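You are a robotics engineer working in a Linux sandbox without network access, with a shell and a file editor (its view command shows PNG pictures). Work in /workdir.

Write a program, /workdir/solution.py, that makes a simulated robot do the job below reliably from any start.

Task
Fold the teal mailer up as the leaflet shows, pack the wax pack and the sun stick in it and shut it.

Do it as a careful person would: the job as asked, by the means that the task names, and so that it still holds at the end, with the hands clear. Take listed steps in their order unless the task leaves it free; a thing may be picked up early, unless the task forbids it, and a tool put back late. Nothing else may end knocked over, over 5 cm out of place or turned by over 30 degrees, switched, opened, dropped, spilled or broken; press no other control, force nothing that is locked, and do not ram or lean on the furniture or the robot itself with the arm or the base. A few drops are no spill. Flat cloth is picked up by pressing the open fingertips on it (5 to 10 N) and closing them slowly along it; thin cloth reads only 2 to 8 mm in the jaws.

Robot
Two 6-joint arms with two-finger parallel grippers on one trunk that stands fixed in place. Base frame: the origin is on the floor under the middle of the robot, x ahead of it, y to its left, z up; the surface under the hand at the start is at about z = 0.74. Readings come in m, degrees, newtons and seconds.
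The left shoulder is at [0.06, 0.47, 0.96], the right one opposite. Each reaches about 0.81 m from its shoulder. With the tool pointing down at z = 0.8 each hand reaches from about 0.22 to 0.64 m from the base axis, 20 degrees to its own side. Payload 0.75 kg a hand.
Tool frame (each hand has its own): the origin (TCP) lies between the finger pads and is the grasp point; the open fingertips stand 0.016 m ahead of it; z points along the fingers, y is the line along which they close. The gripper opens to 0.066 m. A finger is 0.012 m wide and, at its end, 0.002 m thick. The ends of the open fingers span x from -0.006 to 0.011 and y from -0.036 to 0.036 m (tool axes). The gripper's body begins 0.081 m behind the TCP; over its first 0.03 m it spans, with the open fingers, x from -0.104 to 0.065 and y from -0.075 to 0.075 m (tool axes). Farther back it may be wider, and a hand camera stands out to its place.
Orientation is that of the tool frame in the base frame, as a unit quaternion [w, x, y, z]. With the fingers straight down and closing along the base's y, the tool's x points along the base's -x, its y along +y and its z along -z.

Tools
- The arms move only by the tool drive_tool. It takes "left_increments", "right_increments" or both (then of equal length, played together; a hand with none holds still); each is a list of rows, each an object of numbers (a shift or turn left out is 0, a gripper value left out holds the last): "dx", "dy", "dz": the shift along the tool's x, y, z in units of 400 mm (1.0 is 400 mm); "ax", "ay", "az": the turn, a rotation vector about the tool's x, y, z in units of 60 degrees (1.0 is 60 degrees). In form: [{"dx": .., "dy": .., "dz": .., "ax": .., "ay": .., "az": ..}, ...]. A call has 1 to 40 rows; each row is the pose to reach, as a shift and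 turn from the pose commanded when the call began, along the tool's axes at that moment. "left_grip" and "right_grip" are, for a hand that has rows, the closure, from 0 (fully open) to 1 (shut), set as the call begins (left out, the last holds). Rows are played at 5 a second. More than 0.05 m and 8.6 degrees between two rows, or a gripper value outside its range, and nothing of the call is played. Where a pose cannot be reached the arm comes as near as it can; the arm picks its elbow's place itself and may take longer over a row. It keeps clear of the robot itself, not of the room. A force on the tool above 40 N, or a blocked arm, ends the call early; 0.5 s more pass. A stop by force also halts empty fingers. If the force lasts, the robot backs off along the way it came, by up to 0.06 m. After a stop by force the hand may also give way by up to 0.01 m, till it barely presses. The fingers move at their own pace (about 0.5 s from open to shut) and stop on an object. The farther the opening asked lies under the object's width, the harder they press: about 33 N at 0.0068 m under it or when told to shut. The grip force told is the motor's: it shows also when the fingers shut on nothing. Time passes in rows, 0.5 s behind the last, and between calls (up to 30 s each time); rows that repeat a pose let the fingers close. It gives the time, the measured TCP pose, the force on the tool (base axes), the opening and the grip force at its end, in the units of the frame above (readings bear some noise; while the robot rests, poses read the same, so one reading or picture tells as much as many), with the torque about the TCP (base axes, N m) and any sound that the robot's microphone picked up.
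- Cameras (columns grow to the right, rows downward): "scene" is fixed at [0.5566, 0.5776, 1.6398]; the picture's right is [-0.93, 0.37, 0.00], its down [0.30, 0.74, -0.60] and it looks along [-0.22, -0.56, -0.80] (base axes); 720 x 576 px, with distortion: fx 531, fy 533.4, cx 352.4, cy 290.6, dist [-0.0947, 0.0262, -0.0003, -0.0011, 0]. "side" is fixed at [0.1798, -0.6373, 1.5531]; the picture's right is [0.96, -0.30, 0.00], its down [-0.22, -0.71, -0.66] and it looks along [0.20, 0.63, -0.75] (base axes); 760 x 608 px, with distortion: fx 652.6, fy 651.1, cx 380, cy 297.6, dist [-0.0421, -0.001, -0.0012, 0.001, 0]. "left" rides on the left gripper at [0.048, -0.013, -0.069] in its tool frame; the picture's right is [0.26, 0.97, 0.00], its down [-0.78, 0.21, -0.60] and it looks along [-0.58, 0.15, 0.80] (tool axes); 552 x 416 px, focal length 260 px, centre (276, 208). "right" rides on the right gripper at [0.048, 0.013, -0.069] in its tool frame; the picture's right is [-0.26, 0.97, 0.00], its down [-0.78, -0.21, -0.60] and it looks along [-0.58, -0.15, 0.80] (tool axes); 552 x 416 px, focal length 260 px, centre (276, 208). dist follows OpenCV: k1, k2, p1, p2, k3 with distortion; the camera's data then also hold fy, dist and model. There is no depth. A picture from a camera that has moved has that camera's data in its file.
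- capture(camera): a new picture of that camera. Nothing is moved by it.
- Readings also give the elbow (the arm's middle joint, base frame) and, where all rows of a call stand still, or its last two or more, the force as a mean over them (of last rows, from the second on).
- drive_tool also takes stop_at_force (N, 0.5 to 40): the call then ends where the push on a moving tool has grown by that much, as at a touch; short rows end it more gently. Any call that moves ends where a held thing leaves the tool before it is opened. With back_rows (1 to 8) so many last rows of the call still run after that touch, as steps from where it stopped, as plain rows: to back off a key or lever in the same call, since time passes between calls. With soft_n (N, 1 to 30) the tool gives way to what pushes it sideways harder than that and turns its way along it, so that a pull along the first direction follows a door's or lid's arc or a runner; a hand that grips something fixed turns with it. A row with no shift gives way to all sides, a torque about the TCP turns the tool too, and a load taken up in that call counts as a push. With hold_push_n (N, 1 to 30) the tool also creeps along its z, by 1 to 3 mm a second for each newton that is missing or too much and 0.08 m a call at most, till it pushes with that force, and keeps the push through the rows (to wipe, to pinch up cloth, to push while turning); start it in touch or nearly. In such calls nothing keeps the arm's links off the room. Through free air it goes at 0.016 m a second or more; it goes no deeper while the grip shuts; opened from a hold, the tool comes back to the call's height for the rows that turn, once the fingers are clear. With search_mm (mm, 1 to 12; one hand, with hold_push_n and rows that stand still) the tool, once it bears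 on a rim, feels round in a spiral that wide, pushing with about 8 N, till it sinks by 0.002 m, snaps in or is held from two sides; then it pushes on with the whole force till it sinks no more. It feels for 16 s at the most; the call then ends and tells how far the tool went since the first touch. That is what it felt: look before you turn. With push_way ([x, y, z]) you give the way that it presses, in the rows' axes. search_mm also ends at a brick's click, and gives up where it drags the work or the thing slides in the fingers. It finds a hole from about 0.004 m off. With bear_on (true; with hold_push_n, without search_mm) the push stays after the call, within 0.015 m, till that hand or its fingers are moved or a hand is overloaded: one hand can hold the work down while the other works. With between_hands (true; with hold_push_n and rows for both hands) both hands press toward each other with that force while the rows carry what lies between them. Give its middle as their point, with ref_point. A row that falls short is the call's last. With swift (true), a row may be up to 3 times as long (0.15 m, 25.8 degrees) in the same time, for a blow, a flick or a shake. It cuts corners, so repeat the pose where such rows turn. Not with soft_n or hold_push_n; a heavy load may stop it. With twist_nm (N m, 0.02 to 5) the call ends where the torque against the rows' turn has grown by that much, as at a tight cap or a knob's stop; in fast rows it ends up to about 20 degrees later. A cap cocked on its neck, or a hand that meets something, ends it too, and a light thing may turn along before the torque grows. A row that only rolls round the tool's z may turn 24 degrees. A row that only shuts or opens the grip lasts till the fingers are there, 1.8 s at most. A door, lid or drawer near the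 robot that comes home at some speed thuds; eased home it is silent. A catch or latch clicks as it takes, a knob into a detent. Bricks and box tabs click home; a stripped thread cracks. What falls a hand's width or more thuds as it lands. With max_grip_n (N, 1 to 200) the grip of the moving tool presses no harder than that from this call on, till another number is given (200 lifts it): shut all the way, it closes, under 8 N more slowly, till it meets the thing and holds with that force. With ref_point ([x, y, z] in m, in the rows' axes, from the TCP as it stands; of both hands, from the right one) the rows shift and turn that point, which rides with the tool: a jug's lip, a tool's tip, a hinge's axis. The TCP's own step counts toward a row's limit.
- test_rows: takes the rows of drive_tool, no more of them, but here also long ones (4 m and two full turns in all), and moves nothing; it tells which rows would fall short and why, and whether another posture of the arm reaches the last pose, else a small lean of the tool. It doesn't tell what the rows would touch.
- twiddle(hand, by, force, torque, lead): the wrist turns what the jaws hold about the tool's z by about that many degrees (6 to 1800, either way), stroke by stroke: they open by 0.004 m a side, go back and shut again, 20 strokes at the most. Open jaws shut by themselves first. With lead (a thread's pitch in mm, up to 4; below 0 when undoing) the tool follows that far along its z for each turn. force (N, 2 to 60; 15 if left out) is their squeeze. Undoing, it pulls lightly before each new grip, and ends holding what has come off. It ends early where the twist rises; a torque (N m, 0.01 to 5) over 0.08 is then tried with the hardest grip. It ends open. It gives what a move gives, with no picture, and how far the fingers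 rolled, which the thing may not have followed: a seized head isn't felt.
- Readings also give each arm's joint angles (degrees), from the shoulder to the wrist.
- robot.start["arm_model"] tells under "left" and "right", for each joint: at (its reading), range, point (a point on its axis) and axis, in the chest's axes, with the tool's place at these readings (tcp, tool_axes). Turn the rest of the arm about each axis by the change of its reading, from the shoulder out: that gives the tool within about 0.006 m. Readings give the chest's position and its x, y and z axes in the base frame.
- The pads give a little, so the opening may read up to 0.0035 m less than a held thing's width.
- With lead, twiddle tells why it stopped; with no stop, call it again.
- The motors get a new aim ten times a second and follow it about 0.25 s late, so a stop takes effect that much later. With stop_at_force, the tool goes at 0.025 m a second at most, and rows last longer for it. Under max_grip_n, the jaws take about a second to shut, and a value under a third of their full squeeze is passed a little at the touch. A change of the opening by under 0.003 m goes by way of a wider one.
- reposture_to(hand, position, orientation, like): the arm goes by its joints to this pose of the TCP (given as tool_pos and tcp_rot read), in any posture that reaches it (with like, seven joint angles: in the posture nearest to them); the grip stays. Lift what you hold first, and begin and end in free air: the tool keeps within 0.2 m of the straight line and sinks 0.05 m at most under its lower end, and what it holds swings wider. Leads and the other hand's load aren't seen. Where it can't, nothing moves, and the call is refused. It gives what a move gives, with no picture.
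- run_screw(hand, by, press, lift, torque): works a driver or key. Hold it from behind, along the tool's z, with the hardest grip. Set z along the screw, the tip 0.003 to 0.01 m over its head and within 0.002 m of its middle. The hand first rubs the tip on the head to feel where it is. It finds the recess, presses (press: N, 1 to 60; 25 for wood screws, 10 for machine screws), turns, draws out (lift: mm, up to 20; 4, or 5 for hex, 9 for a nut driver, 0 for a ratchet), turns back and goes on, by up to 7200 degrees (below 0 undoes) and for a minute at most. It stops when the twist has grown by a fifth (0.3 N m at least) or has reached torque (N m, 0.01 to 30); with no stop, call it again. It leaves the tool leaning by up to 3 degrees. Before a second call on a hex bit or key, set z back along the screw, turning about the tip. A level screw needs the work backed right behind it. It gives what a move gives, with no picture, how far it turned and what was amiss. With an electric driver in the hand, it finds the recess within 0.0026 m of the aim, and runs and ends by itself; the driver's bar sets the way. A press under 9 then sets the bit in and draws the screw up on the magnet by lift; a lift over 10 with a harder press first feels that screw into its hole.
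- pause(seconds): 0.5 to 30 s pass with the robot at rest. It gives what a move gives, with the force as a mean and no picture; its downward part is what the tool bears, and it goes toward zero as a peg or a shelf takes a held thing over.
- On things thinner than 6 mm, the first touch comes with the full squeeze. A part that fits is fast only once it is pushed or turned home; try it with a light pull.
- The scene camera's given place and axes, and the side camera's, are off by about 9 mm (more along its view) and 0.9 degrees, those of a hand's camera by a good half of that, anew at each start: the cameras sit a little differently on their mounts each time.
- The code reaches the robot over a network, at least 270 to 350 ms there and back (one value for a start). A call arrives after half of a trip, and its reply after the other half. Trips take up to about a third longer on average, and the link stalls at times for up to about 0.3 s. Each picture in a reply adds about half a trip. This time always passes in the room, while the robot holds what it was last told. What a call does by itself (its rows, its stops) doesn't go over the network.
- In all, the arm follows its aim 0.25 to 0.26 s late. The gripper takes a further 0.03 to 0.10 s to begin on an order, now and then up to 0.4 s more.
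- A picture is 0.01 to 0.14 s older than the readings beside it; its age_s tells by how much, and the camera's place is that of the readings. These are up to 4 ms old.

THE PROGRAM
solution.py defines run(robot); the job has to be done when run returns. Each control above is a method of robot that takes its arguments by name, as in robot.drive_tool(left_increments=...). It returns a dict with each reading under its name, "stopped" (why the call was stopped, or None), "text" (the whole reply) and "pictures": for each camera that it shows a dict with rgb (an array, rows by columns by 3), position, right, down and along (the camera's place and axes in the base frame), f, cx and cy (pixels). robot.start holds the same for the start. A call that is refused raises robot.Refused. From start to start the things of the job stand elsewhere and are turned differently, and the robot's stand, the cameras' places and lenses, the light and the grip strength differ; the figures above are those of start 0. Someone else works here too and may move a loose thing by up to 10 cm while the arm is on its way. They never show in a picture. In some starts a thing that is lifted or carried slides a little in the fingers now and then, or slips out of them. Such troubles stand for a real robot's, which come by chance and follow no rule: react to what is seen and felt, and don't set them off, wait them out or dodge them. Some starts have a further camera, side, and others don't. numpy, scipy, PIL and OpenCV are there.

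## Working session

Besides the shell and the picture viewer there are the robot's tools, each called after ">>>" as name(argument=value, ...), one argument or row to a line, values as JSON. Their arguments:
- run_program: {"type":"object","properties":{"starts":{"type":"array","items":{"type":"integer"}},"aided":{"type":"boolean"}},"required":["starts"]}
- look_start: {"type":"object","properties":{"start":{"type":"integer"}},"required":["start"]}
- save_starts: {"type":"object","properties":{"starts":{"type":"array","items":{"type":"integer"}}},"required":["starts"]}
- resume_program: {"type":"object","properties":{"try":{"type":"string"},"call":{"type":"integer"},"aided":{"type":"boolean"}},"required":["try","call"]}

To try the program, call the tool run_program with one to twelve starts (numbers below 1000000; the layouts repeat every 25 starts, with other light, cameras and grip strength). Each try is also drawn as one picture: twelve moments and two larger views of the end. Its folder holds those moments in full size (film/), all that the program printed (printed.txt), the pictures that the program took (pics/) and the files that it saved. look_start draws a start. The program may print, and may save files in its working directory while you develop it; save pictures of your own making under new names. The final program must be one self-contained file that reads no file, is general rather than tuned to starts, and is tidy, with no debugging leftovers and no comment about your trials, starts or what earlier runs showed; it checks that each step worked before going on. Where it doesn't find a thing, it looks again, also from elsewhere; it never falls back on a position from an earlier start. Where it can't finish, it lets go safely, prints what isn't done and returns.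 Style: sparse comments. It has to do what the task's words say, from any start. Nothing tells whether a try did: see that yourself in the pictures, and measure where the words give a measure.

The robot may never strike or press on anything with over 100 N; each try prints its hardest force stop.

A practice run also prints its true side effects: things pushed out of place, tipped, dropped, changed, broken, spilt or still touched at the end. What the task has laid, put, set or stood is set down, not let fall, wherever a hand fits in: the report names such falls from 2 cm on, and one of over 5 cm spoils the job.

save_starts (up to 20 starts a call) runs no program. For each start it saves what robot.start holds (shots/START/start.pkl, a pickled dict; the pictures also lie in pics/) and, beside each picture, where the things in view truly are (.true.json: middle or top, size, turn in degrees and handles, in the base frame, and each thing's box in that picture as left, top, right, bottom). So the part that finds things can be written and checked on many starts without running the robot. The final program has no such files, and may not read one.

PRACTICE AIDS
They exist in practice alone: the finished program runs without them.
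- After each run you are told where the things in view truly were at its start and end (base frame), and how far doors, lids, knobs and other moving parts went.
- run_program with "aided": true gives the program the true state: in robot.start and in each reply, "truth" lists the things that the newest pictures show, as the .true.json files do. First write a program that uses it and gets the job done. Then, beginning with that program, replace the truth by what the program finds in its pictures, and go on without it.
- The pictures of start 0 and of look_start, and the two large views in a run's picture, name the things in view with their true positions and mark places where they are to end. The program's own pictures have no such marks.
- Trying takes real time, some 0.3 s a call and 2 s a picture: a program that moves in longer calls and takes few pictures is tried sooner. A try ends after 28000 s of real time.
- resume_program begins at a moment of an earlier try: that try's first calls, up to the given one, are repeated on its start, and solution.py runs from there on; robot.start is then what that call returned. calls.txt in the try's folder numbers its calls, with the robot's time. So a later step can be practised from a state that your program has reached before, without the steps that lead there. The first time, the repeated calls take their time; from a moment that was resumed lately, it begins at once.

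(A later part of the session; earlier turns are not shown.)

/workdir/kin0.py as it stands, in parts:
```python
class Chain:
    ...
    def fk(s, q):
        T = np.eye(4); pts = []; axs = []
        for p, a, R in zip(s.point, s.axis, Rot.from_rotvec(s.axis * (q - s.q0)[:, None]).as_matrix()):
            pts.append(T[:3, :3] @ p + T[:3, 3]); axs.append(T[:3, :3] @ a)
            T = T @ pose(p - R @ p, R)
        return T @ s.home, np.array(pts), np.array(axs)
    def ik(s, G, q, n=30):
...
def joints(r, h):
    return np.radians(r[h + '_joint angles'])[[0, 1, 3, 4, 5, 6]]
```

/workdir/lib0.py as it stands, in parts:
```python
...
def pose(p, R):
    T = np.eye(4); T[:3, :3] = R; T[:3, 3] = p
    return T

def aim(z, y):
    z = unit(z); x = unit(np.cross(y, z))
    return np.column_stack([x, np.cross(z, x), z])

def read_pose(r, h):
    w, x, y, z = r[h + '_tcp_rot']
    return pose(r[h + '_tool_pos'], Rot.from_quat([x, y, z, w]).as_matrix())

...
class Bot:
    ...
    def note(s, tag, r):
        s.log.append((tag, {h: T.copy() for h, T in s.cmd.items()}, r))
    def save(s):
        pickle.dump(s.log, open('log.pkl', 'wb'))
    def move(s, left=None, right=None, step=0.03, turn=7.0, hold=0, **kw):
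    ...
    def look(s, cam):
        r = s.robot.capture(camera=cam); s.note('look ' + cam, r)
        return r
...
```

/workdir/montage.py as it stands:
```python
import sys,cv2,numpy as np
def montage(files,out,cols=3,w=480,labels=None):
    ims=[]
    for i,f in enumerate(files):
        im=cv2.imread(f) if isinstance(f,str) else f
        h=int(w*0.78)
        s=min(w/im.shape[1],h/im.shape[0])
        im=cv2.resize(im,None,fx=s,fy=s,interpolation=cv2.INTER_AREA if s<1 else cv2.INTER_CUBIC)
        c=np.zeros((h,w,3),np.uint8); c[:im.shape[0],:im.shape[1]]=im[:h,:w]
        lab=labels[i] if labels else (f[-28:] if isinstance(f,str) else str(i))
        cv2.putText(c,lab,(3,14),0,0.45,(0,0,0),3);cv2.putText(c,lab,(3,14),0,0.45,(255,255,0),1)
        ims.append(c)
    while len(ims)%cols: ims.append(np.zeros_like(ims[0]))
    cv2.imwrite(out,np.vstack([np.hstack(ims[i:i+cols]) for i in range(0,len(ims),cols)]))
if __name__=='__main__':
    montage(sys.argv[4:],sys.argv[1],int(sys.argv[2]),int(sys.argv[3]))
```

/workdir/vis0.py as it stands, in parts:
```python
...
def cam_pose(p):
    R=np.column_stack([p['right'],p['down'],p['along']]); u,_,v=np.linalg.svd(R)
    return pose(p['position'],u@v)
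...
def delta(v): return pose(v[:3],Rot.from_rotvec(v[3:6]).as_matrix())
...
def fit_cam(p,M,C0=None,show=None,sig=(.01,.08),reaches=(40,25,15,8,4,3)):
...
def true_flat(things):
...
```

>>> run_program(
  starts=[18,6],
  aided=true,
)

```text
start 18: the program ran to its end; ended at 204 s after 116 calls; force stops 0; side effects: none; picture: runs/004_start18/film.png
truly, at the start (base frame, m): teal mailer middle [0.3, 0.004, 0.741], turned -103.0 degrees; wax pack middle [0.419, 0.232, 0.75], turned -165.0 degrees; teal mailer inside top [0.303, 0.003, 0.743], turned -103.0 degrees; sun stick middle [0.328, -0.272, 0.749], turned -13.0 degrees; teal mailer right back ear middle [0.353, -0.113, 0.741], turned to 0.0 degrees (shut 90.0, open 0.0); teal mailer right wall top middle [0.265, -0.142, 0.741], turned to -0.0 degrees (shut 90.0, open 0.0); teal mailer right outer wall middle [0.273, -0.108, 0.741], turned to -0.0 degrees (shut 90.0, open 0.0); teal mailer right inner wall middle [0.257, -0.175, 0.741], turned to -0.0 degrees (shut 90.0, open 0.0); teal mailer right lid wing middle [0.433, -0.125, 0.741], turned to 0.0 degrees (shut 90.0, open 0.0); teal mailer back wall middle [0.378, -0.015, 0.741], turned to -0.0 degrees (shut 90.0, open 0.0); teal mailer right front ear middle [0.199, -0.077, 0.741], turned to -0.0 degrees (shut 90.0, open 0.0); teal mailer left front ear middle [0.246, 0.121, 0.741], turned to -0.0 degrees (shut 90.0, open 0.0); teal mailer left outer wall middle [0.326, 0.116, 0.741], turned to -0.0 degrees (shut 90.0, open 0.0); teal mailer front wall middle [0.221, 0.022, 0.741], turned to 0.0 degrees (shut 90.0, open 0.0); teal mailer lid middle [0.455, -0.033, 0.741], turned to -0.0 degrees (shut 90.0, open 0.0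); teal mailer left wall top middle [0.334, 0.15, 0.741], turned to -0.0 degrees (shut 90.0, open 0.0)
truly, at the end (base frame, m): teal mailer middle [0.3, 0.004, 0.741], turned -103.0 degrees; wax pack middle [0.419, 0.232, 0.75], turned -165.0 degrees; teal mailer inside top [0.303, 0.003, 0.743], turned -103.0 degrees; sun stick middle [0.328, -0.272, 0.749], turned -13.0 degrees; teal mailer left inner wall middle [0.342, 0.183, 0.741], turned to -0.0 degrees (shut 90.0, open 0.0); teal mailer right inner wall middle [0.257, -0.175, 0.741], turned to -0.0 degrees (shut 90.0, open 0.0); teal mailer left wall top middle [0.334, 0.15, 0.741], turned to -0.0 degrees (shut 90.0, open 0.0); teal mailer right wall top middle [0.265, -0.142, 0.741], turned to -0.0 degrees (shut 90.0, open 0.0); teal mailer left front ear middle [0.246, 0.121, 0.741], turned to -0.0 degrees (shut 90.0, open 0.0); teal mailer left outer wall middle [0.326, 0.116, 0.741], turned to -0.0 degrees (shut 90.0, open 0.0); teal mailer right back ear middle [0.353, -0.113, 0.741], turned to 0.0 degrees (shut 90.0, open 0.0); teal mailer right outer wall middle [0.273, -0.108, 0.741], turned to -0.0 degrees (shut 90.0, open 0.0); teal mailer right lid wing middle [0.433, -0.125, 0.741], turned to 0.0 degrees (shut 90.0, open 0.0); teal mailer left back ear middle [0.4, 0.084, 0.741], turned to 0.0 degrees (shut 90.0, open 0.0); teal mailer right front ear middle [0.199, -0.077, 0.741], turned to -0.0 degrees (shut 90.0, open 0.0)
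truly, parts that move: teal mailer right back ear turns from 90 (shut) to 0 (open) degrees: 0 at the start, 0 to 0 on the way, 0 at the end; teal mailer right wall top turns from 90 (shut) to 0 (open) degrees: -0 at the start, -0 to -0 on the way, -0 at the end; teal mailer right outer wall turns from 90 (shut) to 0 (open) degrees: -0 at the start, -0 to -0 on the way, -0 at the end; teal mailer right inner wall turns from 90 (shut) to 0 (open) degrees: -0 at the start, -0 to -0 on the way, -0 at the end; teal mailer right lid wing turns from 90 (shut) to 0 (open) degrees: 0 at the start, 0 to 0 on the way, 0 at the end; teal mailer back wall turns from 90 (shut) to 0 (open) degrees: -0 at the start, -0 to -0 on the way, -0 at the end; teal mailer right front ear turns from 90 (shut) to 0 (open) degrees: -0 at the start, -0 to -0 on the way, -0 at the end; teal mailer left front ear turns from 90 (shut) to 0 (open) degrees: -0 at the start, -0 to -0 on the way, -0 at the end

start 6: the program ran to its end; ended at 199 s after 116 calls; force stops 0; side effects: none; picture: runs/004_start6/film.png
truly, at the start (base frame, m): teal mailer middle [0.37, 0.003, 0.741], turned -113.0 degrees; wax pack middle [0.418, 0.376, 0.75], turned -17.0 degrees; teal mailer inside top [0.373, 0.001, 0.743], turned -113.0 degrees; sun stick middle [0.482, -0.311, 0.749], turned -20.0 degrees; teal mailer right outer wall middle [0.325, -0.103, 0.741], turned to -0.0 degrees (shut 90.0, open 0.0); teal mailer right wall top middle [0.312, -0.135, 0.741], turned to -0.0 degrees (shut 90.0, open 0.0); teal mailer right back ear middle [0.403, -0.121, 0.741], turned to 0.0 degrees (shut 90.0, open 0.0); teal mailer right inner wall middle [0.298, -0.167, 0.741], turned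 to -0.0 degrees (shut 90.0, open 0.0); teal mailer right front ear middle [0.258, -0.06, 0.741], turned to -0.0 degrees (shut 90.0, open 0.0); teal mailer back wall middle [0.444, -0.029, 0.741], turned to -0.0 degrees (shut 90.0, open 0.0); teal mailer right lid wing middle [0.479, -0.147, 0.741], turned to 0.0 degrees (shut 90.0, open 0.0); teal mailer front wall middle [0.296, 0.034, 0.741], turned to 0.0 degrees (shut 90.0, open 0.0); teal mailer left front ear middle [0.336, 0.127, 0.741], turned to -0.0 degrees (shut 90.0, open 0.0); teal mailer lid middle [0.517, -0.059, 0.741], turned to -0.0 degrees (shut 90.0, open 0.0); teal mailer left outer wall middle [0.414, 0.109, 0.741], turned to -0.0 degrees (shut 90.0, open 0.0); teal mailer left wall top middle [0.428, 0.141, 0.741], turned to -0.0 degrees (shut 90.0, open 0.0)
truly, at the end (base frame, m): teal mailer middle [0.37, 0.003, 0.741], turned -113.0 degrees; wax pack middle [0.418, 0.376, 0.75], turned -17.0 degrees; teal mailer inside top [0.373, 0.001, 0.743], turned -113.0 degrees; sun stick middle [0.482, -0.311, 0.749], turned -20.0 degrees; teal mailer right inner wall middle [0.298, -0.167, 0.741], turned to -0.0 degrees (shut 90.0, open 0.0); teal mailer right wall top middle [0.312, -0.135, 0.741], turned to -0.0 degrees (shut 90.0, open 0.0); teal mailer left inner wall middle [0.441, 0.172, 0.741], turned to -0.0 degrees (shut 90.0, open 0.0); teal mailer left front ear middle [0.336, 0.127, 0.741], turned to -0.0 degrees (shut 90.0, open 0.0); teal mailer left wall top middle [0.428, 0.141, 0.741], turned to -0.0 degrees (shut 90.0, open 0.0); teal mailer right back ear middle [0.403, -0.121, 0.741], turned to 0.0 degrees (shut 90.0, open 0.0); teal mailer right outer wall middle [0.325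, -0.103, 0.741], turned to -0.0 degrees (shut 90.0, open 0.0); teal mailer right lid wing middle [0.479, -0.147, 0.741], turned to 0.0 degrees (shut 90.0, open 0.0); teal mailer left outer wall middle [0.414, 0.109, 0.741], turned to -0.0 degrees (shut 90.0, open 0.0); teal mailer right front ear middle [0.258, -0.06, 0.741], turned to -0.0 degrees (shut 90.0, open 0.0); teal mailer front wall middle [0.296, 0.034, 0.741], turned to 0.0 degrees (shut 90.0, open 0.0)
truly, parts that move: teal mailer right outer wall turns from 90 (shut) to 0 (open) degrees: -0 at the start, -0 to -0 on the way, -0 at the end; teal mailer right wall top turns from 90 (shut) to 0 (open) degrees: -0 at the start, -0 to -0 on the way, -0 at the end; teal mailer right back ear turns from 90 (shut) to 0 (open) degrees: 0 at the start, 0 to 0 on the way, 0 at the end; teal mailer right inner wall turns from 90 (shut) to 0 (open) degrees: -0 at the start, -0 to -0 on the way, -0 at the end; teal mailer right front ear turns from 90 (shut) to 0 (open) degrees: -0 at the start, -0 to -0 on the way, -0 at the end; teal mailer back wall turns from 90 (shut) to 0 (open) degrees: -0 at the start, -0 to -0 on the way, -0 at the end; teal mailer right lid wing turns from 90 (shut) to 0 (open) degrees: 0 at the start, 0 to 0 on the way, 0 at the end; teal mailer front wall turns from 90 (shut) to 0 (open) degrees: 0 at the start, 0 to 0 on the way, 0 at the end
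```

```bash
cd /workdir; cat > a2.py <<'E'
from vis0 import *
exec(open('kin0.py').read())
np.set_printoptions(precision=2,suppress=True,linewidth=180)
out={}
for run in ('004_start18','004_start6'):
    log=pickle.load(open(f'runs/{run}/log.pkl','rb')); st=log[0][2]
    M=true_flat(st['truth']+log[2][2]['truth'])
    D={'left':[],'right':[]}
    for tag,cmd,r in log[1:]:
        if tag=='move': last=r;continue
        cam=tag[5:];p=r['pictures'][cam]
        if cam not in cmd: continue
        C,n,rms,cov=fit_cam(p,M,sig=(.02,.1))
        T=read_pose(last,cam)
        D[cam].append(dict(C=C,n=n,rms=rms,cov=cov,T=T,C0=cam_pose(p),q=joints(last,cam),cmd=cmd[cam],F=last[cam+'_ft_force'],Tq=last[cam+'_wrist_torque']))
    for h in D:
        ch=Chain(st,h)
        print(run,h,[(int(d['n']),round(float(d['rms']),1)) for d in D[h]])
        print('fk-read',np.array([1000*(ch.fk(d['q'])[0][:3,3]-d['T'][:3,3]) for d in D[h]]).std(0),np.array([1000*(ch.fk(d['q'])[0][:3,3]-d['T'][:3,3]) for d in D[h]]).mean(0))
        X=np.array([np.linalg.inv(d['T'])@d['C0'] for d in D[h]]); print(X.mean(0)[:3]*[1,1,1,1000])
        out[run,h]=(st['arm_model'],{k:v for k,v in st.items() if k!='pictures'},D[h])
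pickle.dump(out,open('tmp/cal.pkl','wb'))
E
python3 a2.py
```

```text
004_start18 left [(168, 0.7), (144, 0.3), (94, 0.4), (158, 0.3), (206, 0.4), (116, 0.4), (171, 0.3), (145, 0.5), (162, 0.5), (225, 0.5), (123, 0.6), (133, 0.6), (91, 0.6), (134, 0.8), (156, 0.4), (130, 0.3), (137, 0.4), (155, 0.4), (116, 0.7), (195, 0.6), (95, 0.5), (172, 0.5), (162, 0.5), (176, 0.7), (135, 0.6), (195, 0.6), (113, 0.7), (169, 0.6)]
fk-read [0.26 0.26 0.32] [ 0.02 -0.19 -0.04]
[[  0.26  -0.78  -0.58  47.82]
 [  0.97   0.21   0.15 -12.55]
 [  0.    -0.6    0.8  -69.39]]
004_start18 right [(211, 0.5), (268, 0.5), (164, 0.4), (170, 0.3), (200, 0.4), (183, 0.5), (153, 0.4), (150, 0.4), (169, 0.5), (71, 0.4), (192, 0.4), (72, 0.5), (197, 0.4), (98, 0.5), (146, 0.3), (173, 0.4), (134, 0.5), (116, 0.6), (145, 0.4), (174, 0.5), (201, 0.7), (167, 0.5), (157, 0.4), (159, 0.5), (94, 0.6), (129, 0.4), (43, 0.3), (80, 0.4)]
fk-read [0.3  0.22 0.28] [-0.05 -0.13 -0.1 ]
[[ -0.26  -0.78  -0.58  47.87]
 [  0.97  -0.21  -0.15  12.51]
 [ -0.    -0.6    0.8  -69.3 ]]
004_start6 left [(203, 0.6), (185, 0.4), (104, 0.4), (223, 0.3), (202, 0.3), (165, 0.3), (154, 0.4), (176, 0.6), (256, 0.6), (282, 0.5), (96, 0.8), (180, 0.6), (79, 0.3), (112, 0.5), (165, 0.6), (246, 0.6), (153, 0.4), (101, 0.4), (202, 0.6), (170, 0.4), (79, 0.4), (166, 0.5), (59, 0.3), (177, 0.5), (140, 0.4), (167, 0.3), (109, 0.4), (136, 0.3)]
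fk-read [0.3  0.26 0.34] [-0.03 -0.07  0.04]
[[  0.26  -0.78  -0.58  47.98]
 [  0.97   0.21   0.15 -12.69]
 [  0.    -0.6    0.8  -69.15]]
004_start6 right [(257, 0.6), (99, 0.6), (239, 0.6), (211, 0.6), (214, 0.5), (202, 0.5), (181, 0.5), (143, 0.4), (233, 0.5), (192, 0.4), (170, 0.2), (221, 0.5), (241, 0.6), (132, 0.5), (162, 0.3), (159, 0.4), (215, 0.5), (117, 0.6), (137, 0.4), (225, 0.4), (230, 0.4), (145, 0.4), (258, 0.5), (158, 0.2), (185, 0.4), (147, 0.4), (96, 0.5), (118, 0.5)]
fk-read [0.26 0.25 0.31] [ 0.05 -0.08  0.24]
[[ -0.26  -0.78  -0.58  47.58]
 [  0.97  -0.21  -0.15  12.63]
 [  0.    -0.6    0.8  -69.09]]
```

```bash
cd /workdir; cat > a3.py <<'E'
from vis0 import *
exec(open('kin0.py').read())
np.set_printoptions(precision=2,suppress=True,linewidth=180)
out=pickle.load(open('tmp/cal.pkl','rb'))
def grav(ch,q):
    T,pts,axs=ch.fk(q)
    # masses: upper arm, forearm a, forearm b, wrist, hand
    ms=[(1,.79,pts[1]+.68*(pts[2]-pts[1])),(2,.32,pts[2]+.35*(pts[4]-pts[2])),(3,.41,pts[2]+.84*(pts[4]-pts[2])),(4,.115,pts[4]+.25*(T[:3,3]-pts[4])),(5,.6,T[:3,3]+T[:3,:3]@[-.012,0,-.105])]
    tau=np.zeros(6)
    for j in range(6):
        for l,m,c in ms:
            if l>=j: tau[j]+=axs[j]@np.cross(c-pts[j],[0,0,-9.81*m])
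    return tau
for (run,h),(am,st,D) in out.items():
    ch=Chain(st,h); X=np.array([np.linalg.inv(d['T'])@d['C0'] for d in D]).mean(0); X[:3,:3]=Rot.from_matrix(X[:3,:3]).as_matrix()
    prev=None
    for d in D:
        d['q']=ch.ik(d['C0']@np.linalg.inv(X),d['q'],3)[0]; d['g']=grav(ch,d['q'])
        d['lag']=ch.ik(d['cmd'],d['q'])[0]-d['q']
        d['dir']=np.sign(d['q']-prev) if prev is not None else np.zeros(6); prev=d['q']
        d['W']=np.linalg.cholesky(np.linalg.inv(d['cov']+np.diag([.0003]*3+[.001]*3)**2)).T
    def res(v,mode,raw=False):
        o=[]
        for d in D:
            dq=v[:6].copy()
            if mode>=1: dq+=v[12:18]*d['g']
            if mode==2: dq+=v[18:24]*np.tanh(d['g']/.03)
            if mode==3: dq+=v[18:24]*d['dir']
            if mode==4: dq+=v[18:24]*np.tanh(d['g']/.03)+v[24:30]*d['dir']
            C=ch.fk(d['q']+dq)[0]@X@delta(v[6:12]); E=np.linalg.inv(d['C'])@C
            e=np.r_[E[:3,3],Rot.from_matrix(E[:3,:3]).as_rotvec()]
            o.append(e if raw else d['W']@e)
        if raw: return np.array(o)
        return np.r_[np.concatenate(o),v[:6]/.05,v[6:9]/.004,v[9:12]/.008,v[12:]/.03]
    for mode in range(5):
        s=least_squares(res,np.zeros(30),args=(mode,),x_scale=.01); v=s.x; e=res(v,mode,True)
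        print(run,h,mode,'cost',round(s.cost),'mm',1000*e[:,:3].std(0),'deg',np.degrees(e[:,3:].std(0)))
        if mode in(1,2,4): print('    off',np.degrees(v[:6]),'cam',1000*v[6:9],np.degrees(v[9:12]),'\n    comp',np.degrees(v[12:18]),'bl',np.degrees(v[18:24]),np.degrees(v[24:30]))
    print('lag',np.degrees([d['lag']*d['dir'] for d in D]).mean(0),np.degrees([d['lag']*d['dir'] for d in D]).std(0),np.degrees([d['lag'] for d in D]).mean(0))
    print('g',np.mean([d['g'] for d in D],0),np.std([d['g'] for d in D],0))
E
python3 a3.py
```

```text
004_start18 left 0 cost 255 mm [2.21 1.53 1.46] deg [0.31 0.37 0.22]
004_start18 left 1 cost 198 mm [2.   1.57 1.43] deg [0.3  0.36 0.18]
    off [ 1.96 -1.5   0.99 -2.92 -2.95 -2.81] cam [ 0.85 -1.74 12.92] [ 0.16 -0.1   0.  ] 
    comp [-0.    0.08 -0.08  0.89  0.89  1.04] bl [0. 0. 0. 0. 0. 0.] [0. 0. 0. 0. 0. 0.]
004_start18 left 2 cost 194 mm [2.01 1.57 1.44] deg [0.3  0.36 0.18]
    off [ 1.97 -1.09  0.71 -2.9  -2.94 -2.8 ] cam [ 0.89 -1.64 12.79] [ 0.17 -0.1  -0.  ] 
    comp [-0.    0.08 -0.07  0.53  1.07  0.34] bl [ 0.   -0.39  0.25  0.11 -0.04  0.06] [0. 0. 0. 0. 0. 0.]
004_start18 left 3 cost 186 mm [2.07 1.56 1.46] deg [0.29 0.36 0.18]
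004_start18 left 4 cost 180 mm [2.09 1.56 1.48] deg [0.29 0.36 0.18]
    off [ 1.98 -0.92  0.38 -2.87 -2.91 -2.81] cam [ 0.95 -1.47 12.46] [ 0.17 -0.11 -0.  ] 
    comp [0.   0.05 0.05 0.5  0.86 0.28] bl [ 0.   -0.33  0.14  0.15 -0.06  0.09] [ 0.    0.06  0.06  0.05 -0.01  0.02]
lag [ 0.25  0.34  0.42 -0.23  0.08  0.22] [0.12 0.46 0.52 0.64 0.25 0.64] [-0.03  0.05 -0.28 -0.33 -0.    0.27]
g [ 0.    6.43  3.08 -0.11  0.11  0.01] [0.   1.16 0.28 0.12 0.14 0.02]
004_start18 right 0 cost 160 mm [1.78 1.74 1.28] deg [0.24 0.29 0.16]
004_start18 right 1 cost 92 mm [1.6  1.62 0.88] deg [0.26 0.29 0.11]
    off [ 0.65  2.04 -1.52 -3.37  2.57 -1.84] cam [ 2.39  0.18 -0.49] [-0.03  0.07 -0.04] 
    comp [-0.   -0.11 -0.05 -0.47 -0.08 -0.72] bl [0. 0. 0. 0. 0. 0.] [0. 0. 0. 0. 0. 0.]
004_start18 right 2 cost 91 mm [1.61 1.61 0.88] deg [0.27 0.29 0.11]
    off [ 0.66  1.5  -1.08 -3.38  2.57 -1.84] cam [ 2.4   0.16 -0.54] [-0.03  0.08 -0.03] 
    comp [-0.   -0.1  -0.06 -0.55 -0.29  0.4 ] bl [-0.    0.54 -0.39  0.01  0.04 -0.07] [0. 0. 0. 0. 0. 0.]
004_start18 right 3 cost 85 mm [1.58 1.59 0.82] deg [0.27 0.28 0.11]
004_start18 right 4 cost 83 mm [1.59 1.58 0.81] deg [0.27 0.29 0.11]
    off [ 0.66  1.46 -1.16 -3.38  2.57 -1.83] cam [ 2.39  0.27 -0.66] [-0.04  0.07 -0.04] 
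    comp [-0.   -0.09 -0.04 -0.55 -0.46  0.38] bl [ 0.    0.53 -0.42  0.    0.05 -0.05] [-0.03  0.    0.03 -0.02 -0.01 -0.  ]
lag [ 0.1   0.25 -0.05  0.08 -0.1   0.21] [0.15 0.71 0.56 0.23 0.31 0.28] [ 0.06 -0.48  0.35  0.05 -0.26 -0.05]
g [ 0.    7.12  3.15 -0.1   0.01  0.  ] [0.   1.04 0.23 0.18 0.15 0.02]
004_start6 left 0 cost 198 mm [2.41 1.92 0.95] deg [0.37 0.42 0.22]
004_start6 left 1 cost 154 mm [2.32 1.8  0.94] deg [0.36 0.43 0.18]
    off [ 1.44 -0.63  0.28 -2.11 -1.9   4.04] cam [ 4.78 -3.11 12.48] [ 0.18 -0.12 -0.28] 
    comp [ 0.    0.04 -0.02  1.    0.35  1.21] bl [0. 0. 0. 0. 0. 0.] [0. 0. 0. 0. 0. 0.]
004_start6 left 2 cost 153 mm [2.33 1.81 0.94] deg [0.36 0.43 0.18]
    off [ 1.44 -0.48  0.21 -2.1  -1.89  4.05] cam [ 4.77 -3.12 12.5 ] [ 0.19 -0.12 -0.29] 
    comp [-0.    0.04 -0.02  0.85  0.32  0.79] bl [-0.   -0.17  0.08  0.06  0.01  0.03] [0. 0. 0. 0. 0. 0.]
004_start6 left 3 cost 149 mm [2.29 1.82 0.93] deg [0.35 0.43 0.18]
004_start6 left 4 cost 148 mm [2.3  1.82 0.93] deg [0.35 0.43 0.18]
    off [ 1.44 -0.47  0.24 -2.1  -1.87  4.04] cam [ 4.8  -3.2  12.63] [ 0.19 -0.12 -0.29] 
    comp [-0.    0.04 -0.03  0.92  0.4   0.85] bl [ 0.   -0.17  0.09  0.06 -0.    0.04] [ 0.01  0.03  0.02  0.01  0.02 -0.02]
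lag [ 0.22  0.45  0.24  0.12  0.04 -0.02] [0.15 0.37 0.29 0.79 0.19 0.82] [-0.03 -0.12  0.01  0.14 -0.08 -0.23]
g [ 0.    6.47  3.03 -0.17  0.05  0.02] [0.   1.21 0.27 0.16 0.16 0.02]
004_start6 right 0 cost 192 mm [2.18 1.77 0.98] deg [0.27 0.36 0.23]
004_start6 right 1 cost 148 mm [1.95 1.48 0.94] deg [0.26 0.34 0.17]
    off [-1.33  1.2  -1.11  1.95  3.01  0.32] cam [0.88 3.19 1.12] [ 0.34 -0.07 -0.05] 
    comp [ 0.   -0.06 -0.01 -0.59 -0.34 -0.36] bl [0. 0. 0. 0. 0. 0.] [0. 0. 0. 0. 0. 0.]
004_start6 right 2 cost 145 mm [1.98 1.49 0.93] deg [0.26 0.34 0.16]
    off [-1.33  0.87 -0.87  1.95  3.01  0.32] cam [0.89 3.17 1.19] [ 0.33 -0.07 -0.06] 
    comp [-0.   -0.06  0.02 -0.43 -0.07  0.66] bl [-0.    0.31 -0.31 -0.04 -0.06 -0.07] [0. 0. 0. 0. 0. 0.]
004_start6 right 3 cost 142 mm [1.93 1.49 0.9 ] deg [0.26 0.33 0.16]
004_start6 right 4 cost 141 mm [1.95 1.5  0.89] deg [0.26 0.33 0.16]
    off [-1.33  0.93 -0.89  1.95  3.    0.31] cam [0.87 3.22 1.05] [ 0.34 -0.07 -0.05] 
    comp [ 0.   -0.07  0.02 -0.47 -0.11  0.66] bl [ 0.    0.34 -0.32 -0.02 -0.04 -0.02] [-0.03  0.01  0.   -0.01  0.01 -0.03]
lag [0.14 0.34 0.21 0.06 0.05 0.2 ] [0.19 0.54 0.44 0.35 0.25 0.41] [ 0.03 -0.15  0.08 -0.01 -0.18  0.11]
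g [ 0.    6.87  3.22 -0.03  0.09  0.01] [0.   1.19 0.21 0.22 0.12 0.02]
```

```bash
cd /workdir; cat > e3.py <<'E'
def run(robot):
    np.set_printoptions(precision=2,suppress=True,linewidth=180)
    b = Bot(robot); b.note('start', robot.start)
    D = aim([0, 0, -1], [0, 1, 0])
    ch = {h: Chain(robot.start, h) for h in b.cmd}
    for G in ([.33, .14, .87, 0, -.5], [.33, .3, .9, 0, 0]):
        r = b.move(pose(G[:3], aim([G[3], G[4], -1], [0, 1, 0])), pose(np.array(G[:3]) * [1, -1, 1], aim([G[3], -G[4], -1], [0, 1, 0])))
        q0 = {h: ch[h].ik(b.cmd[h], joints(r, h))[0] for h in ch}
        for k in (-3, 0, .2, .4, .6, .4, .2, 0, -.2, -.4, -.6, -.8, -1, -1.2, -1.4, 3, 3, 0, 0):
            s = np.radians(k) * np.array([-1, 1, -1, 1, 1, 1])
            r = b.move(**{h: ch[h].fk(q0[h] + s * (1 if h == 'left' else 1))[0] for h in ch}, step=.015)
            o = [k]
            for h in ch:
                q = ch[h].ik(read_pose(r, h), joints(r, h), 3)[0]
                o += [np.degrees(q0[h] + s - q) * [-1, 1, -1, 1, 1, 1], r[h + '_ft_force']]
            print(*o)
    L = pose([.33, .02, .9], aim([0, -1, -.3], [1, 0, 0]))
    b.move(right=pose([.33, -.3, .95], D))
    for roll in (0, -90):
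        for g in (0, 1):
            b.move(left=pose([.33, .1, .86], aim([0, 0, -1], [0, 1, 0]) @ Rot.from_euler('z', roll, degrees=True).as_matrix()),
                   right=pose([.33, -.06, .93], aim([0, 1, -.7], [-1, 0, 0])), left_grip=g, hold=4)
            b.look('right')
    b.look('scene'); b.look('side')
    b.save()
E
cat lib0.py kin0.py e3.py > solution.py
```

```text
(no output)
```

>>> run_program(
  starts=[18],
)

```text
start 18: the program ran to its end; ended at 62 s after 51 calls; force stops 0; side effects: none; picture: runs/005_start18/film.png
truly, at the start (base frame, m): teal mailer middle [0.3, 0.004, 0.741], turned -103.0 degrees; wax pack middle [0.419, 0.232, 0.75], turned -165.0 degrees; teal mailer inside top [0.303, 0.003, 0.743], turned -103.0 degrees; sun stick middle [0.328, -0.272, 0.749], turned -13.0 degrees; teal mailer right back ear middle [0.353, -0.113, 0.741], turned to 0.0 degrees (shut 90.0, open 0.0); teal mailer right wall top middle [0.265, -0.142, 0.741], turned to -0.0 degrees (shut 90.0, open 0.0); teal mailer right outer wall middle [0.273, -0.108, 0.741], turned to -0.0 degrees (shut 90.0, open 0.0); teal mailer right inner wall middle [0.257, -0.175, 0.741], turned to -0.0 degrees (shut 90.0, open 0.0); teal mailer right lid wing middle [0.433, -0.125, 0.741], turned to 0.0 degrees (shut 90.0, open 0.0); teal mailer back wall middle [0.378, -0.015, 0.741], turned to -0.0 degrees (shut 90.0, open 0.0); teal mailer right front ear middle [0.199, -0.077, 0.741], turned to -0.0 degrees (shut 90.0, open 0.0); teal mailer left front ear middle [0.246, 0.121, 0.741], turned to -0.0 degrees (shut 90.0, open 0.0); teal mailer left outer wall middle [0.326, 0.116, 0.741], turned to -0.0 degrees (shut 90.0, open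 0.0); teal mailer front wall middle [0.221, 0.022, 0.741], turned to 0.0 degrees (shut 90.0, open 0.0); teal mailer lid middle [0.455, -0.033, 0.741], turned to -0.0 degrees (shut 90.0, open 0.0); teal mailer left wall top middle [0.334, 0.15, 0.741], turned to -0.0 degrees (shut 90.0, open 0.0)
truly, at the end (base frame, m): teal mailer middle [0.3, 0.004, 0.741], turned -103.0 degrees; wax pack middle [0.419, 0.232, 0.75], turned -165.0 degrees; teal mailer inside top [0.303, 0.003, 0.743], turned -103.0 degrees; sun stick middle [0.328, -0.272, 0.749], turned -13.0 degrees; teal mailer left outer wall middle [0.326, 0.116, 0.741], turned to -0.0 degrees (shut 90.0, open 0.0); teal mailer left wall top middle [0.334, 0.15, 0.741], turned to -0.0 degrees (shut 90.0, open 0.0); teal mailer left back ear middle [0.4, 0.084, 0.741], turned to 0.0 degrees (shut 90.0, open 0.0); teal mailer left front ear middle [0.246, 0.121, 0.741], turned to -0.0 degrees (shut 90.0, open 0.0); teal mailer left inner wall middle [0.342, 0.183, 0.741], turned to -0.0 degrees (shut 90.0, open 0.0); teal mailer back wall middle [0.378, -0.015, 0.741], turned to -0.0 degrees (shut 90.0, open 0.0); teal mailer front wall middle [0.221, 0.022, 0.741], turned to 0.0 degrees (shut 90.0, open 0.0); teal mailer left lid wing middle [0.476, 0.06, 0.741], turned to 0.0 degrees (shut 90.0, open 0.0); teal mailer right back ear middle [0.353, -0.113, 0.741], turned to 0.0 degrees (shut 90.0, open 0.0); teal mailer right outer wall middle [0.273, -0.108, 0.741], turned to -0.0 degrees (shut 90.0, open 0.0); teal mailer lid middle [0.455, -0.033, 0.741], turned to -0.0 degrees (shut 90.0, open 0.0); teal mailer right wall top middle [0.265, -0.142, 0.741], turned to -0.0 degrees (shut 90.0, open 0.0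)
truly, parts that move: teal mailer right back ear turns from 90 (shut) to 0 (open) degrees: 0 at the start, 0 to 0 on the way, 0 at the end; teal mailer right wall top turns from 90 (shut) to 0 (open) degrees: -0 at the start, -0 to -0 on the way, -0 at the end; teal mailer right outer wall turns from 90 (shut) to 0 (open) degrees: -0 at the start, -0 to -0 on the way, -0 at the end; teal mailer right inner wall turns from 90 (shut) to 0 (open) degrees: -0 at the start, -0 to -0 on the way, -0 at the end; teal mailer right lid wing turns from 90 (shut) to 0 (open) degrees: 0 at the start, 0 to 0 on the way, 0 at the end; teal mailer back wall turns from 90 (shut) to 0 (open) degrees: -0 at the start, -0 to -0 on the way, -0 at the end; teal mailer right front ear turns from 90 (shut) to 0 (open) degrees: -0 at the start, -0 to -0 on the way, -0 at the end; teal mailer left front ear turns from 90 (shut) to 0 (open) degrees: -0 at the start, -0 to -0 on the way, -0 at the end
9   0.12  1.26] [-5.7, 4.6, 0.4] [ 0.39  0.46  0.17  0.17 -0.35 -0.45] [-4.2, -1.6, 0.9]
0 [-0.34 -0.85 -0.61 -0.87 -0.31  0.02] [6.6, -5.1, -3.8] [-0.1  -0.67 -0.29 -0.33 -0.05 -0.18] [6.9, 5.3, -3.8]
0 [-0.35 -0.62 -0.42 -0.8  -0.26  0.1 ] [6.3, -4.5, -2.5] [-0.1  -0.61 -0.19 -0.32  0.06 -0.04] [6.9, 5.6, -3.5]
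-3 [-0.5  -0.48 -0.49 -1.14 -0.06  0.35] [7.0, -3.5, -0.6] [-0.4  -0.43 -0.45 -0.66 -0.32 -0.  ] [6.7, 3.2, -2.0]
0 [ 0.58  0.55  0.78 -0.42  0.32  0.45] [-6.1, 3.8, -0.4] [ 0.26  0.6   0.63 -0.16  0.25  0.51] [-5.6, -3.4, 0.6]
0.2 [ 0.53  0.64  0.93 -0.66  0.41  0.56] [-6.6, 2.7, 0.7] [ 0.26  0.46  0.49 -0.47  0.17  0.61] [-6.3, -3.3, -0.5]
0.4 [ 0.41  0.62  1.04 -0.61  0.54  0.7 ] [-6.3, 3.4, -0.9] [ 0.12  0.78  0.67 -0.5   0.37  0.7 ] [-6.1, -3.1, -0.2]
0.6 [ 0.3   0.46  0.93 -0.62  0.5   0.63] [-6.4, 3.1, -0.6] [ 0.23  0.54  0.35 -0.43 -0.12  0.71] [-6.1, -3.2, -0.4]
0.4 [ 0.16  0.19  0.64 -0.94  0.34  0.44] [-2.8, 1.2, 0.3] [ 0.01  0.41  0.17 -0.56 -0.28  0.38] [-4.2, -3.4, 0.1]
0.2 [-0.01  0.02  0.45 -0.92  0.41  0.43] [-0.6, -0.3, -0.9] [-0.17  0.17 -0.08 -0.7   0.02  0.36] [0.5, 0.6, 1.0]
0 [-0.21 -0.19  0.22 -0.93  0.23  0.26] [1.7, -1.0, -1.5] [-0.38 -0.04 -0.3  -0.83 -0.09  0.24] [4.1, 3.5, 0.1]
-0.2 [-0.42 -0.4   0.   -1.06  0.12  0.26] [4.0, -1.7, -0.3] [-0.52 -0.25 -0.44 -0.85 -0.19  0.23] [4.6, 2.4, 0.4]
-0.4 [-0.4  -0.56 -0.19 -0.93  0.11  0.23] [5.3, -2.8, -0.2] [-0.22 -0.38 -0.31 -0.37 -0.07  0.21] [5.6, 2.4, -0.9]
-0.6 [-0.45 -0.7  -0.32 -0.92  0.22  0.11] [7.3, -3.9, -1.1] [-0.36 -0.42 -0.26 -0.61 -0.03  0.08] [7.4, 2.9, -1.9]
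-0.8 [-0.48 -0.57 -0.1  -1.02  0.46  0.26] [6.8, -4.7, -0.6] [-0.5  -0.47 -0.41 -0.74 -0.23  0.13] [7.0, 3.9, -1.1]
-1 [-0.35 -0.43  0.01 -0.81  0.56 -0.14] [8.1, -3.2, -0.9] [-0.05 -0.42 -0.17 -0.35  0.11 -0.13] [7.0, 3.6, -1.8]
-1.2 [-0.44 -0.4   0.05 -0.99  0.63  0.45] [7.2, -3.2, -1.8] [-0.27 -0.46 -0.13 -0.59  0.16 -0.16] [5.8, 3.0, -0.6]
-1.4 [-0.35 -0.45 -0.04 -0.85  0.61  0.  ] [7.2, -4.6, -0.2] [-0.39 -0.53 -0.31 -0.84  0.01  0.04] [6.7, 3.6, -1.4]
3 [ 0.04  0.41  0.74 -0.89  0.54  1.07] [-6.3, 3.3, -0.3] [ 0.29  0.61  0.69 -0.42  0.31  0.81] [-6.1, -2.9, -0.3]
3 [ 0.02  0.39  0.7  -1.01  0.57  1.04] [-6.5, 3.5, -0.5] [ 0.3   0.54  0.61 -0.49  0.2   0.82] [-6.1, -3.7, -1.5]
0 [-0.45 -0.51 -0.05 -0.98  0.43  0.06] [7.1, -3.4, -0.5] [-0.55 -0.77 -0.63 -0.96 -0.3   0.48] [6.2, 3.9, -1.5]
0 [-0.47 -0.49  0.   -0.98  0.46  0.19] [6.8, -4.0, -1.1] [-0.56 -0.75 -0.6  -0.96 -0.3   0.49] [6.6, 3.0, -1.0]
```

```bash
cd /workdir; R=$(ls -td runs/*/ | head -1); cat $R/printed.txt; python3 montage.py tmp/m.png 3 640 $(ls $R/pics/*.png | tail -6)
```

```text
-3 [-0.34 -0.9  -0.4  -1.31 -0.06  0.73] [7.1, -5.3, -2.0] [-0.08 -0.89 -0.7  -0.   -0.38 -0.77] [6.1, 5.0, -2.1]
0 [ 0.05  0.49  0.66 -0.89 -0.15  1.56] [-7.3, 4.5, 0.9] [0.26 0.6  0.42 0.03 0.15 0.55] [-4.5, -4.0, 0.6]
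0.2 [ 0.15  0.29  0.48 -1.07 -0.15  1.16] [-6.1, 4.7, 0.5] [ 0.3   0.45  0.24 -0.31 -0.03  0.39] [-4.4, -4.4, 0.8]
0.4 [ 0.23  0.28  0.49 -0.93 -0.05  0.8 ] [-6.1, 4.5, 0.0] [ 0.27  0.51  0.32 -0.27  0.01  0.32] [-5.1, -4.5, 1.0]
0.6 [ 0.38  0.4   0.37 -0.45 -0.21  0.71] [-7.5, 5.0, -0.2] [ 0.28  0.54  0.33 -0.32  0.03  0.39] [-3.8, -2.3, 2.1]
0.4 [ 0.18  0.19  0.15 -0.65 -0.04  0.47] [-2.9, 1.3, 0.8] [ 0.03  0.36  0.16 -0.08 -0.12  0.28] [-3.5, -2.8, 1.0]
0.2 [-0.07 -0.05 -0.11 -1.01 -0.25  0.43] [0.2, -0.6, 0.9] [-0.15  0.21 -0.03 -0.53 -0.06  0.29] [0.5, 1.7, 1.0]
0 [-0.21 -0.18 -0.2  -0.87 -0.05  0.26] [3.9, -3.7, -0.4] [-0.33 -0.03 -0.24 -0.3  -0.19  0.24] [0.2, 0.2, -0.4]
-0.2 [-0.33 -0.4  -0.37 -0.87 -0.2   0.32] [4.5, -3.2, -1.3] [-0.35 -0.28 -0.32 -0.38 -0.15  0.09] [5.3, 2.9, -2.1]
-0.4 [-0.24 -0.52 -0.52 -0.2  -0.27 -0.09] [4.7, -3.0, -2.5] [-0.35 -0.41 -0.23 -0.16 -0.26 -0.21] [6.3, 4.5, -2.3]
-0.6 [-0.44 -0.67 -0.35 -0.82 -0.19  0.25] [6.9, -6.3, -1.7] [-0.41 -0.64 -0.27 -0.26 -0.21  0.16] [5.3, 4.5, -3.6]
-0.8 [-0.3  -0.75 -0.4  -0.75 -0.2   0.27] [7.3, -4.9, -3.0] [-0.3  -0.59 -0.11 -0.51  0.11  0.07] [6.9, 4.9, -3.2]
-1 [-0.32 -0.76 -0.41 -0.81 -0.12  0.44] [7.4, -5.9, -2.0] [-0.24 -0.65 -0.04 -0.71  0.19  0.39] [5.9, 5.2, -2.3]
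-1.2 [-0.23 -0.77 -0.51 -0.59 -0.18 -0.01] [6.4, -6.5, -2.0] [-0.41 -0.67 -0.15 -0.89 -0.08  0.71] [5.9, 3.8, -3.3]
-1.4 [-0.24 -0.68 -0.51 -0.45 -0.31 -0.07] [7.6, -5.3, -2.8] [-0.21 -0.71 -0.08 -0.39  0.07  0.25] [5.0, 1.9, -4.4]
3 [ 0.32  0.56  0.78 -0.72  0.1   1.07] [-7.1, 4.4, 0.3] [ 0.45  0.53  0.22  0.42 -0.24 -0.33] [-4.9, -3.9, 1.8]
3 [ 0.28  0.55  0.79 -0.9   0.12  1.26] [-5.7, 4.6, 0.4] [ 0.39  0.46  0.17  0.17 -0.35 -0.45] [-4.2, -1.6, 0.9]
0 [-0.34 -0.85 -0.61 -0.87 -0.31  0.02] [6.6, -5.1, -3.8] [-0.1  -0.67 -0.29 -0.33 -0.05 -0.18] [6.9, 5.3, -3.8]
0 [-0.35 -0.62 -0.42 -0.8  -0.26  0.1 ] [6.3, -4.5, -2.5] [-0.1  -0.61 -0.19 -0.32  0.06 -0.04] [6.9, 5.6, -3.5]
-3 [-0.5  -0.48 -0.49 -1.14 -0.06  0.35] [7.0, -3.5, -0.6] [-0.4  -0.43 -0.45 -0.66 -0.32 -0.  ] [6.7, 3.2, -2.0]
0 [ 0.58  0.55  0.78 -0.42  0.32  0.45] [-6.1, 3.8, -0.4] [ 0.26  0.6   0.63 -0.16  0.25  0.51] [-5.6, -3.4, 0.6]
0.2 [ 0.53  0.64  0.93 -0.66  0.41  0.56] [-6.6, 2.7, 0.7] [ 0.26  0.46  0.49 -0.47  0.17  0.61] [-6.3, -3.3, -0.5]
0.4 [ 0.41  0.62  1.04 -0.61  0.54  0.7 ] [-6.3, 3.4, -0.9] [ 0.12  0.78  0.67 -0.5   0.37  0.7 ] [-6.1, -3.1, -0.2]
0.6 [ 0.3   0.46  0.93 -0.62  0.5   0.63] [-6.4, 3.1, -0.6] [ 0.23  0.54  0.35 -0.43 -0.12  0.71] [-6.1, -3.2, -0.4]
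0.4 [ 0.16  0.19  0.64 -0.94  0.34  0.44] [-2.8, 1.2, 0.3] [ 0.01  0.41  0.17 -0.56 -0.28  0.38] [-4.2, -3.4, 0.1]
0.2 [-0.01  0.02  0.45 -0.92  0.41  0.43] [-0.6, -0.3, -0.9] [-0.17  0.17 -0.08 -0.7   0.02  0.36] [0.5, 0.6, 1.0]
0 [-0.21 -0.19  0.22 -0.93  0.23  0.26] [1.7, -1.0, -1.5] [-0.38 -0.04 -0.3  -0.83 -0.09  0.24] [4.1, 3.5, 0.1]
-0.2 [-0.42 -0.4   0.   -1.06  0.12  0.26] [4.0, -1.7, -0.3] [-0.52 -0.25 -0.44 -0.85 -0.19  0.23] [4.6, 2.4, 0.4]
-0.4 [-0.4  -0.56 -0.19 -0.93  0.11  0.23] [5.3, -2.8, -0.2] [-0.22 -0.38 -0.31 -0.37 -0.07  0.21] [5.6, 2.4, -0.9]
-0.6 [-0.45 -0.7  -0.32 -0.92  0.22  0.11] [7.3, -3.9, -1.1] [-0.36 -0.42 -0.26 -0.61 -0.03  0.08] [7.4, 2.9, -1.9]
-0.8 [-0.48 -0.57 -0.1  -1.02  0.46  0.26] [6.8, -4.7, -0.6] [-0.5  -0.47 -0.41 -0.74 -0.23  0.13] [7.0, 3.9, -1.1]
-1 [-0.35 -0.43  0.01 -0.81  0.56 -0.14] [8.1, -3.2, -0.9] [-0.05 -0.42 -0.17 -0.35  0.11 -0.13] [7.0, 3.6, -1.8]
-1.2 [-0.44 -0.4   0.05 -0.99  0.63  0.45] [7.2, -3.2, -1.8] [-0.27 -0.46 -0.13 -0.59  0.16 -0.16] [5.8, 3.0, -0.6]
-1.4 [-0.35 -0.45 -0.04 -0.85  0.61  0.  ] [7.2, -4.6, -0.2] [-0.39 -0.53 -0.31 -0.84  0.01  0.04] [6.7, 3.6, -1.4]
3 [ 0.04  0.41  0.74 -0.89  0.54  1.07] [-6.3, 3.3, -0.3] [ 0.29  0.61  0.69 -0.42  0.31  0.81] [-6.1, -2.9, -0.3]
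3 [ 0.02  0.39  0.7  -1.01  0.57  1.04] [-6.5, 3.5, -0.5] [ 0.3   0.54  0.61 -0.49  0.2   0.82] [-6.1, -3.7, -1.5]
0 [-0.45 -0.51 -0.05 -0.98  0.43  0.06] [7.1, -3.4, -0.5] [-0.55 -0.77 -0.63 -0.96 -0.3   0.48] [6.2, 3.9, -1.5]
0 [-0.47 -0.49  0.   -0.98  0.46  0.19] [6.8, -4.0, -1.1] [-0.56 -0.75 -0.6  -0.96 -0.3   0.49] [6.6, 3.0, -1.0]
```

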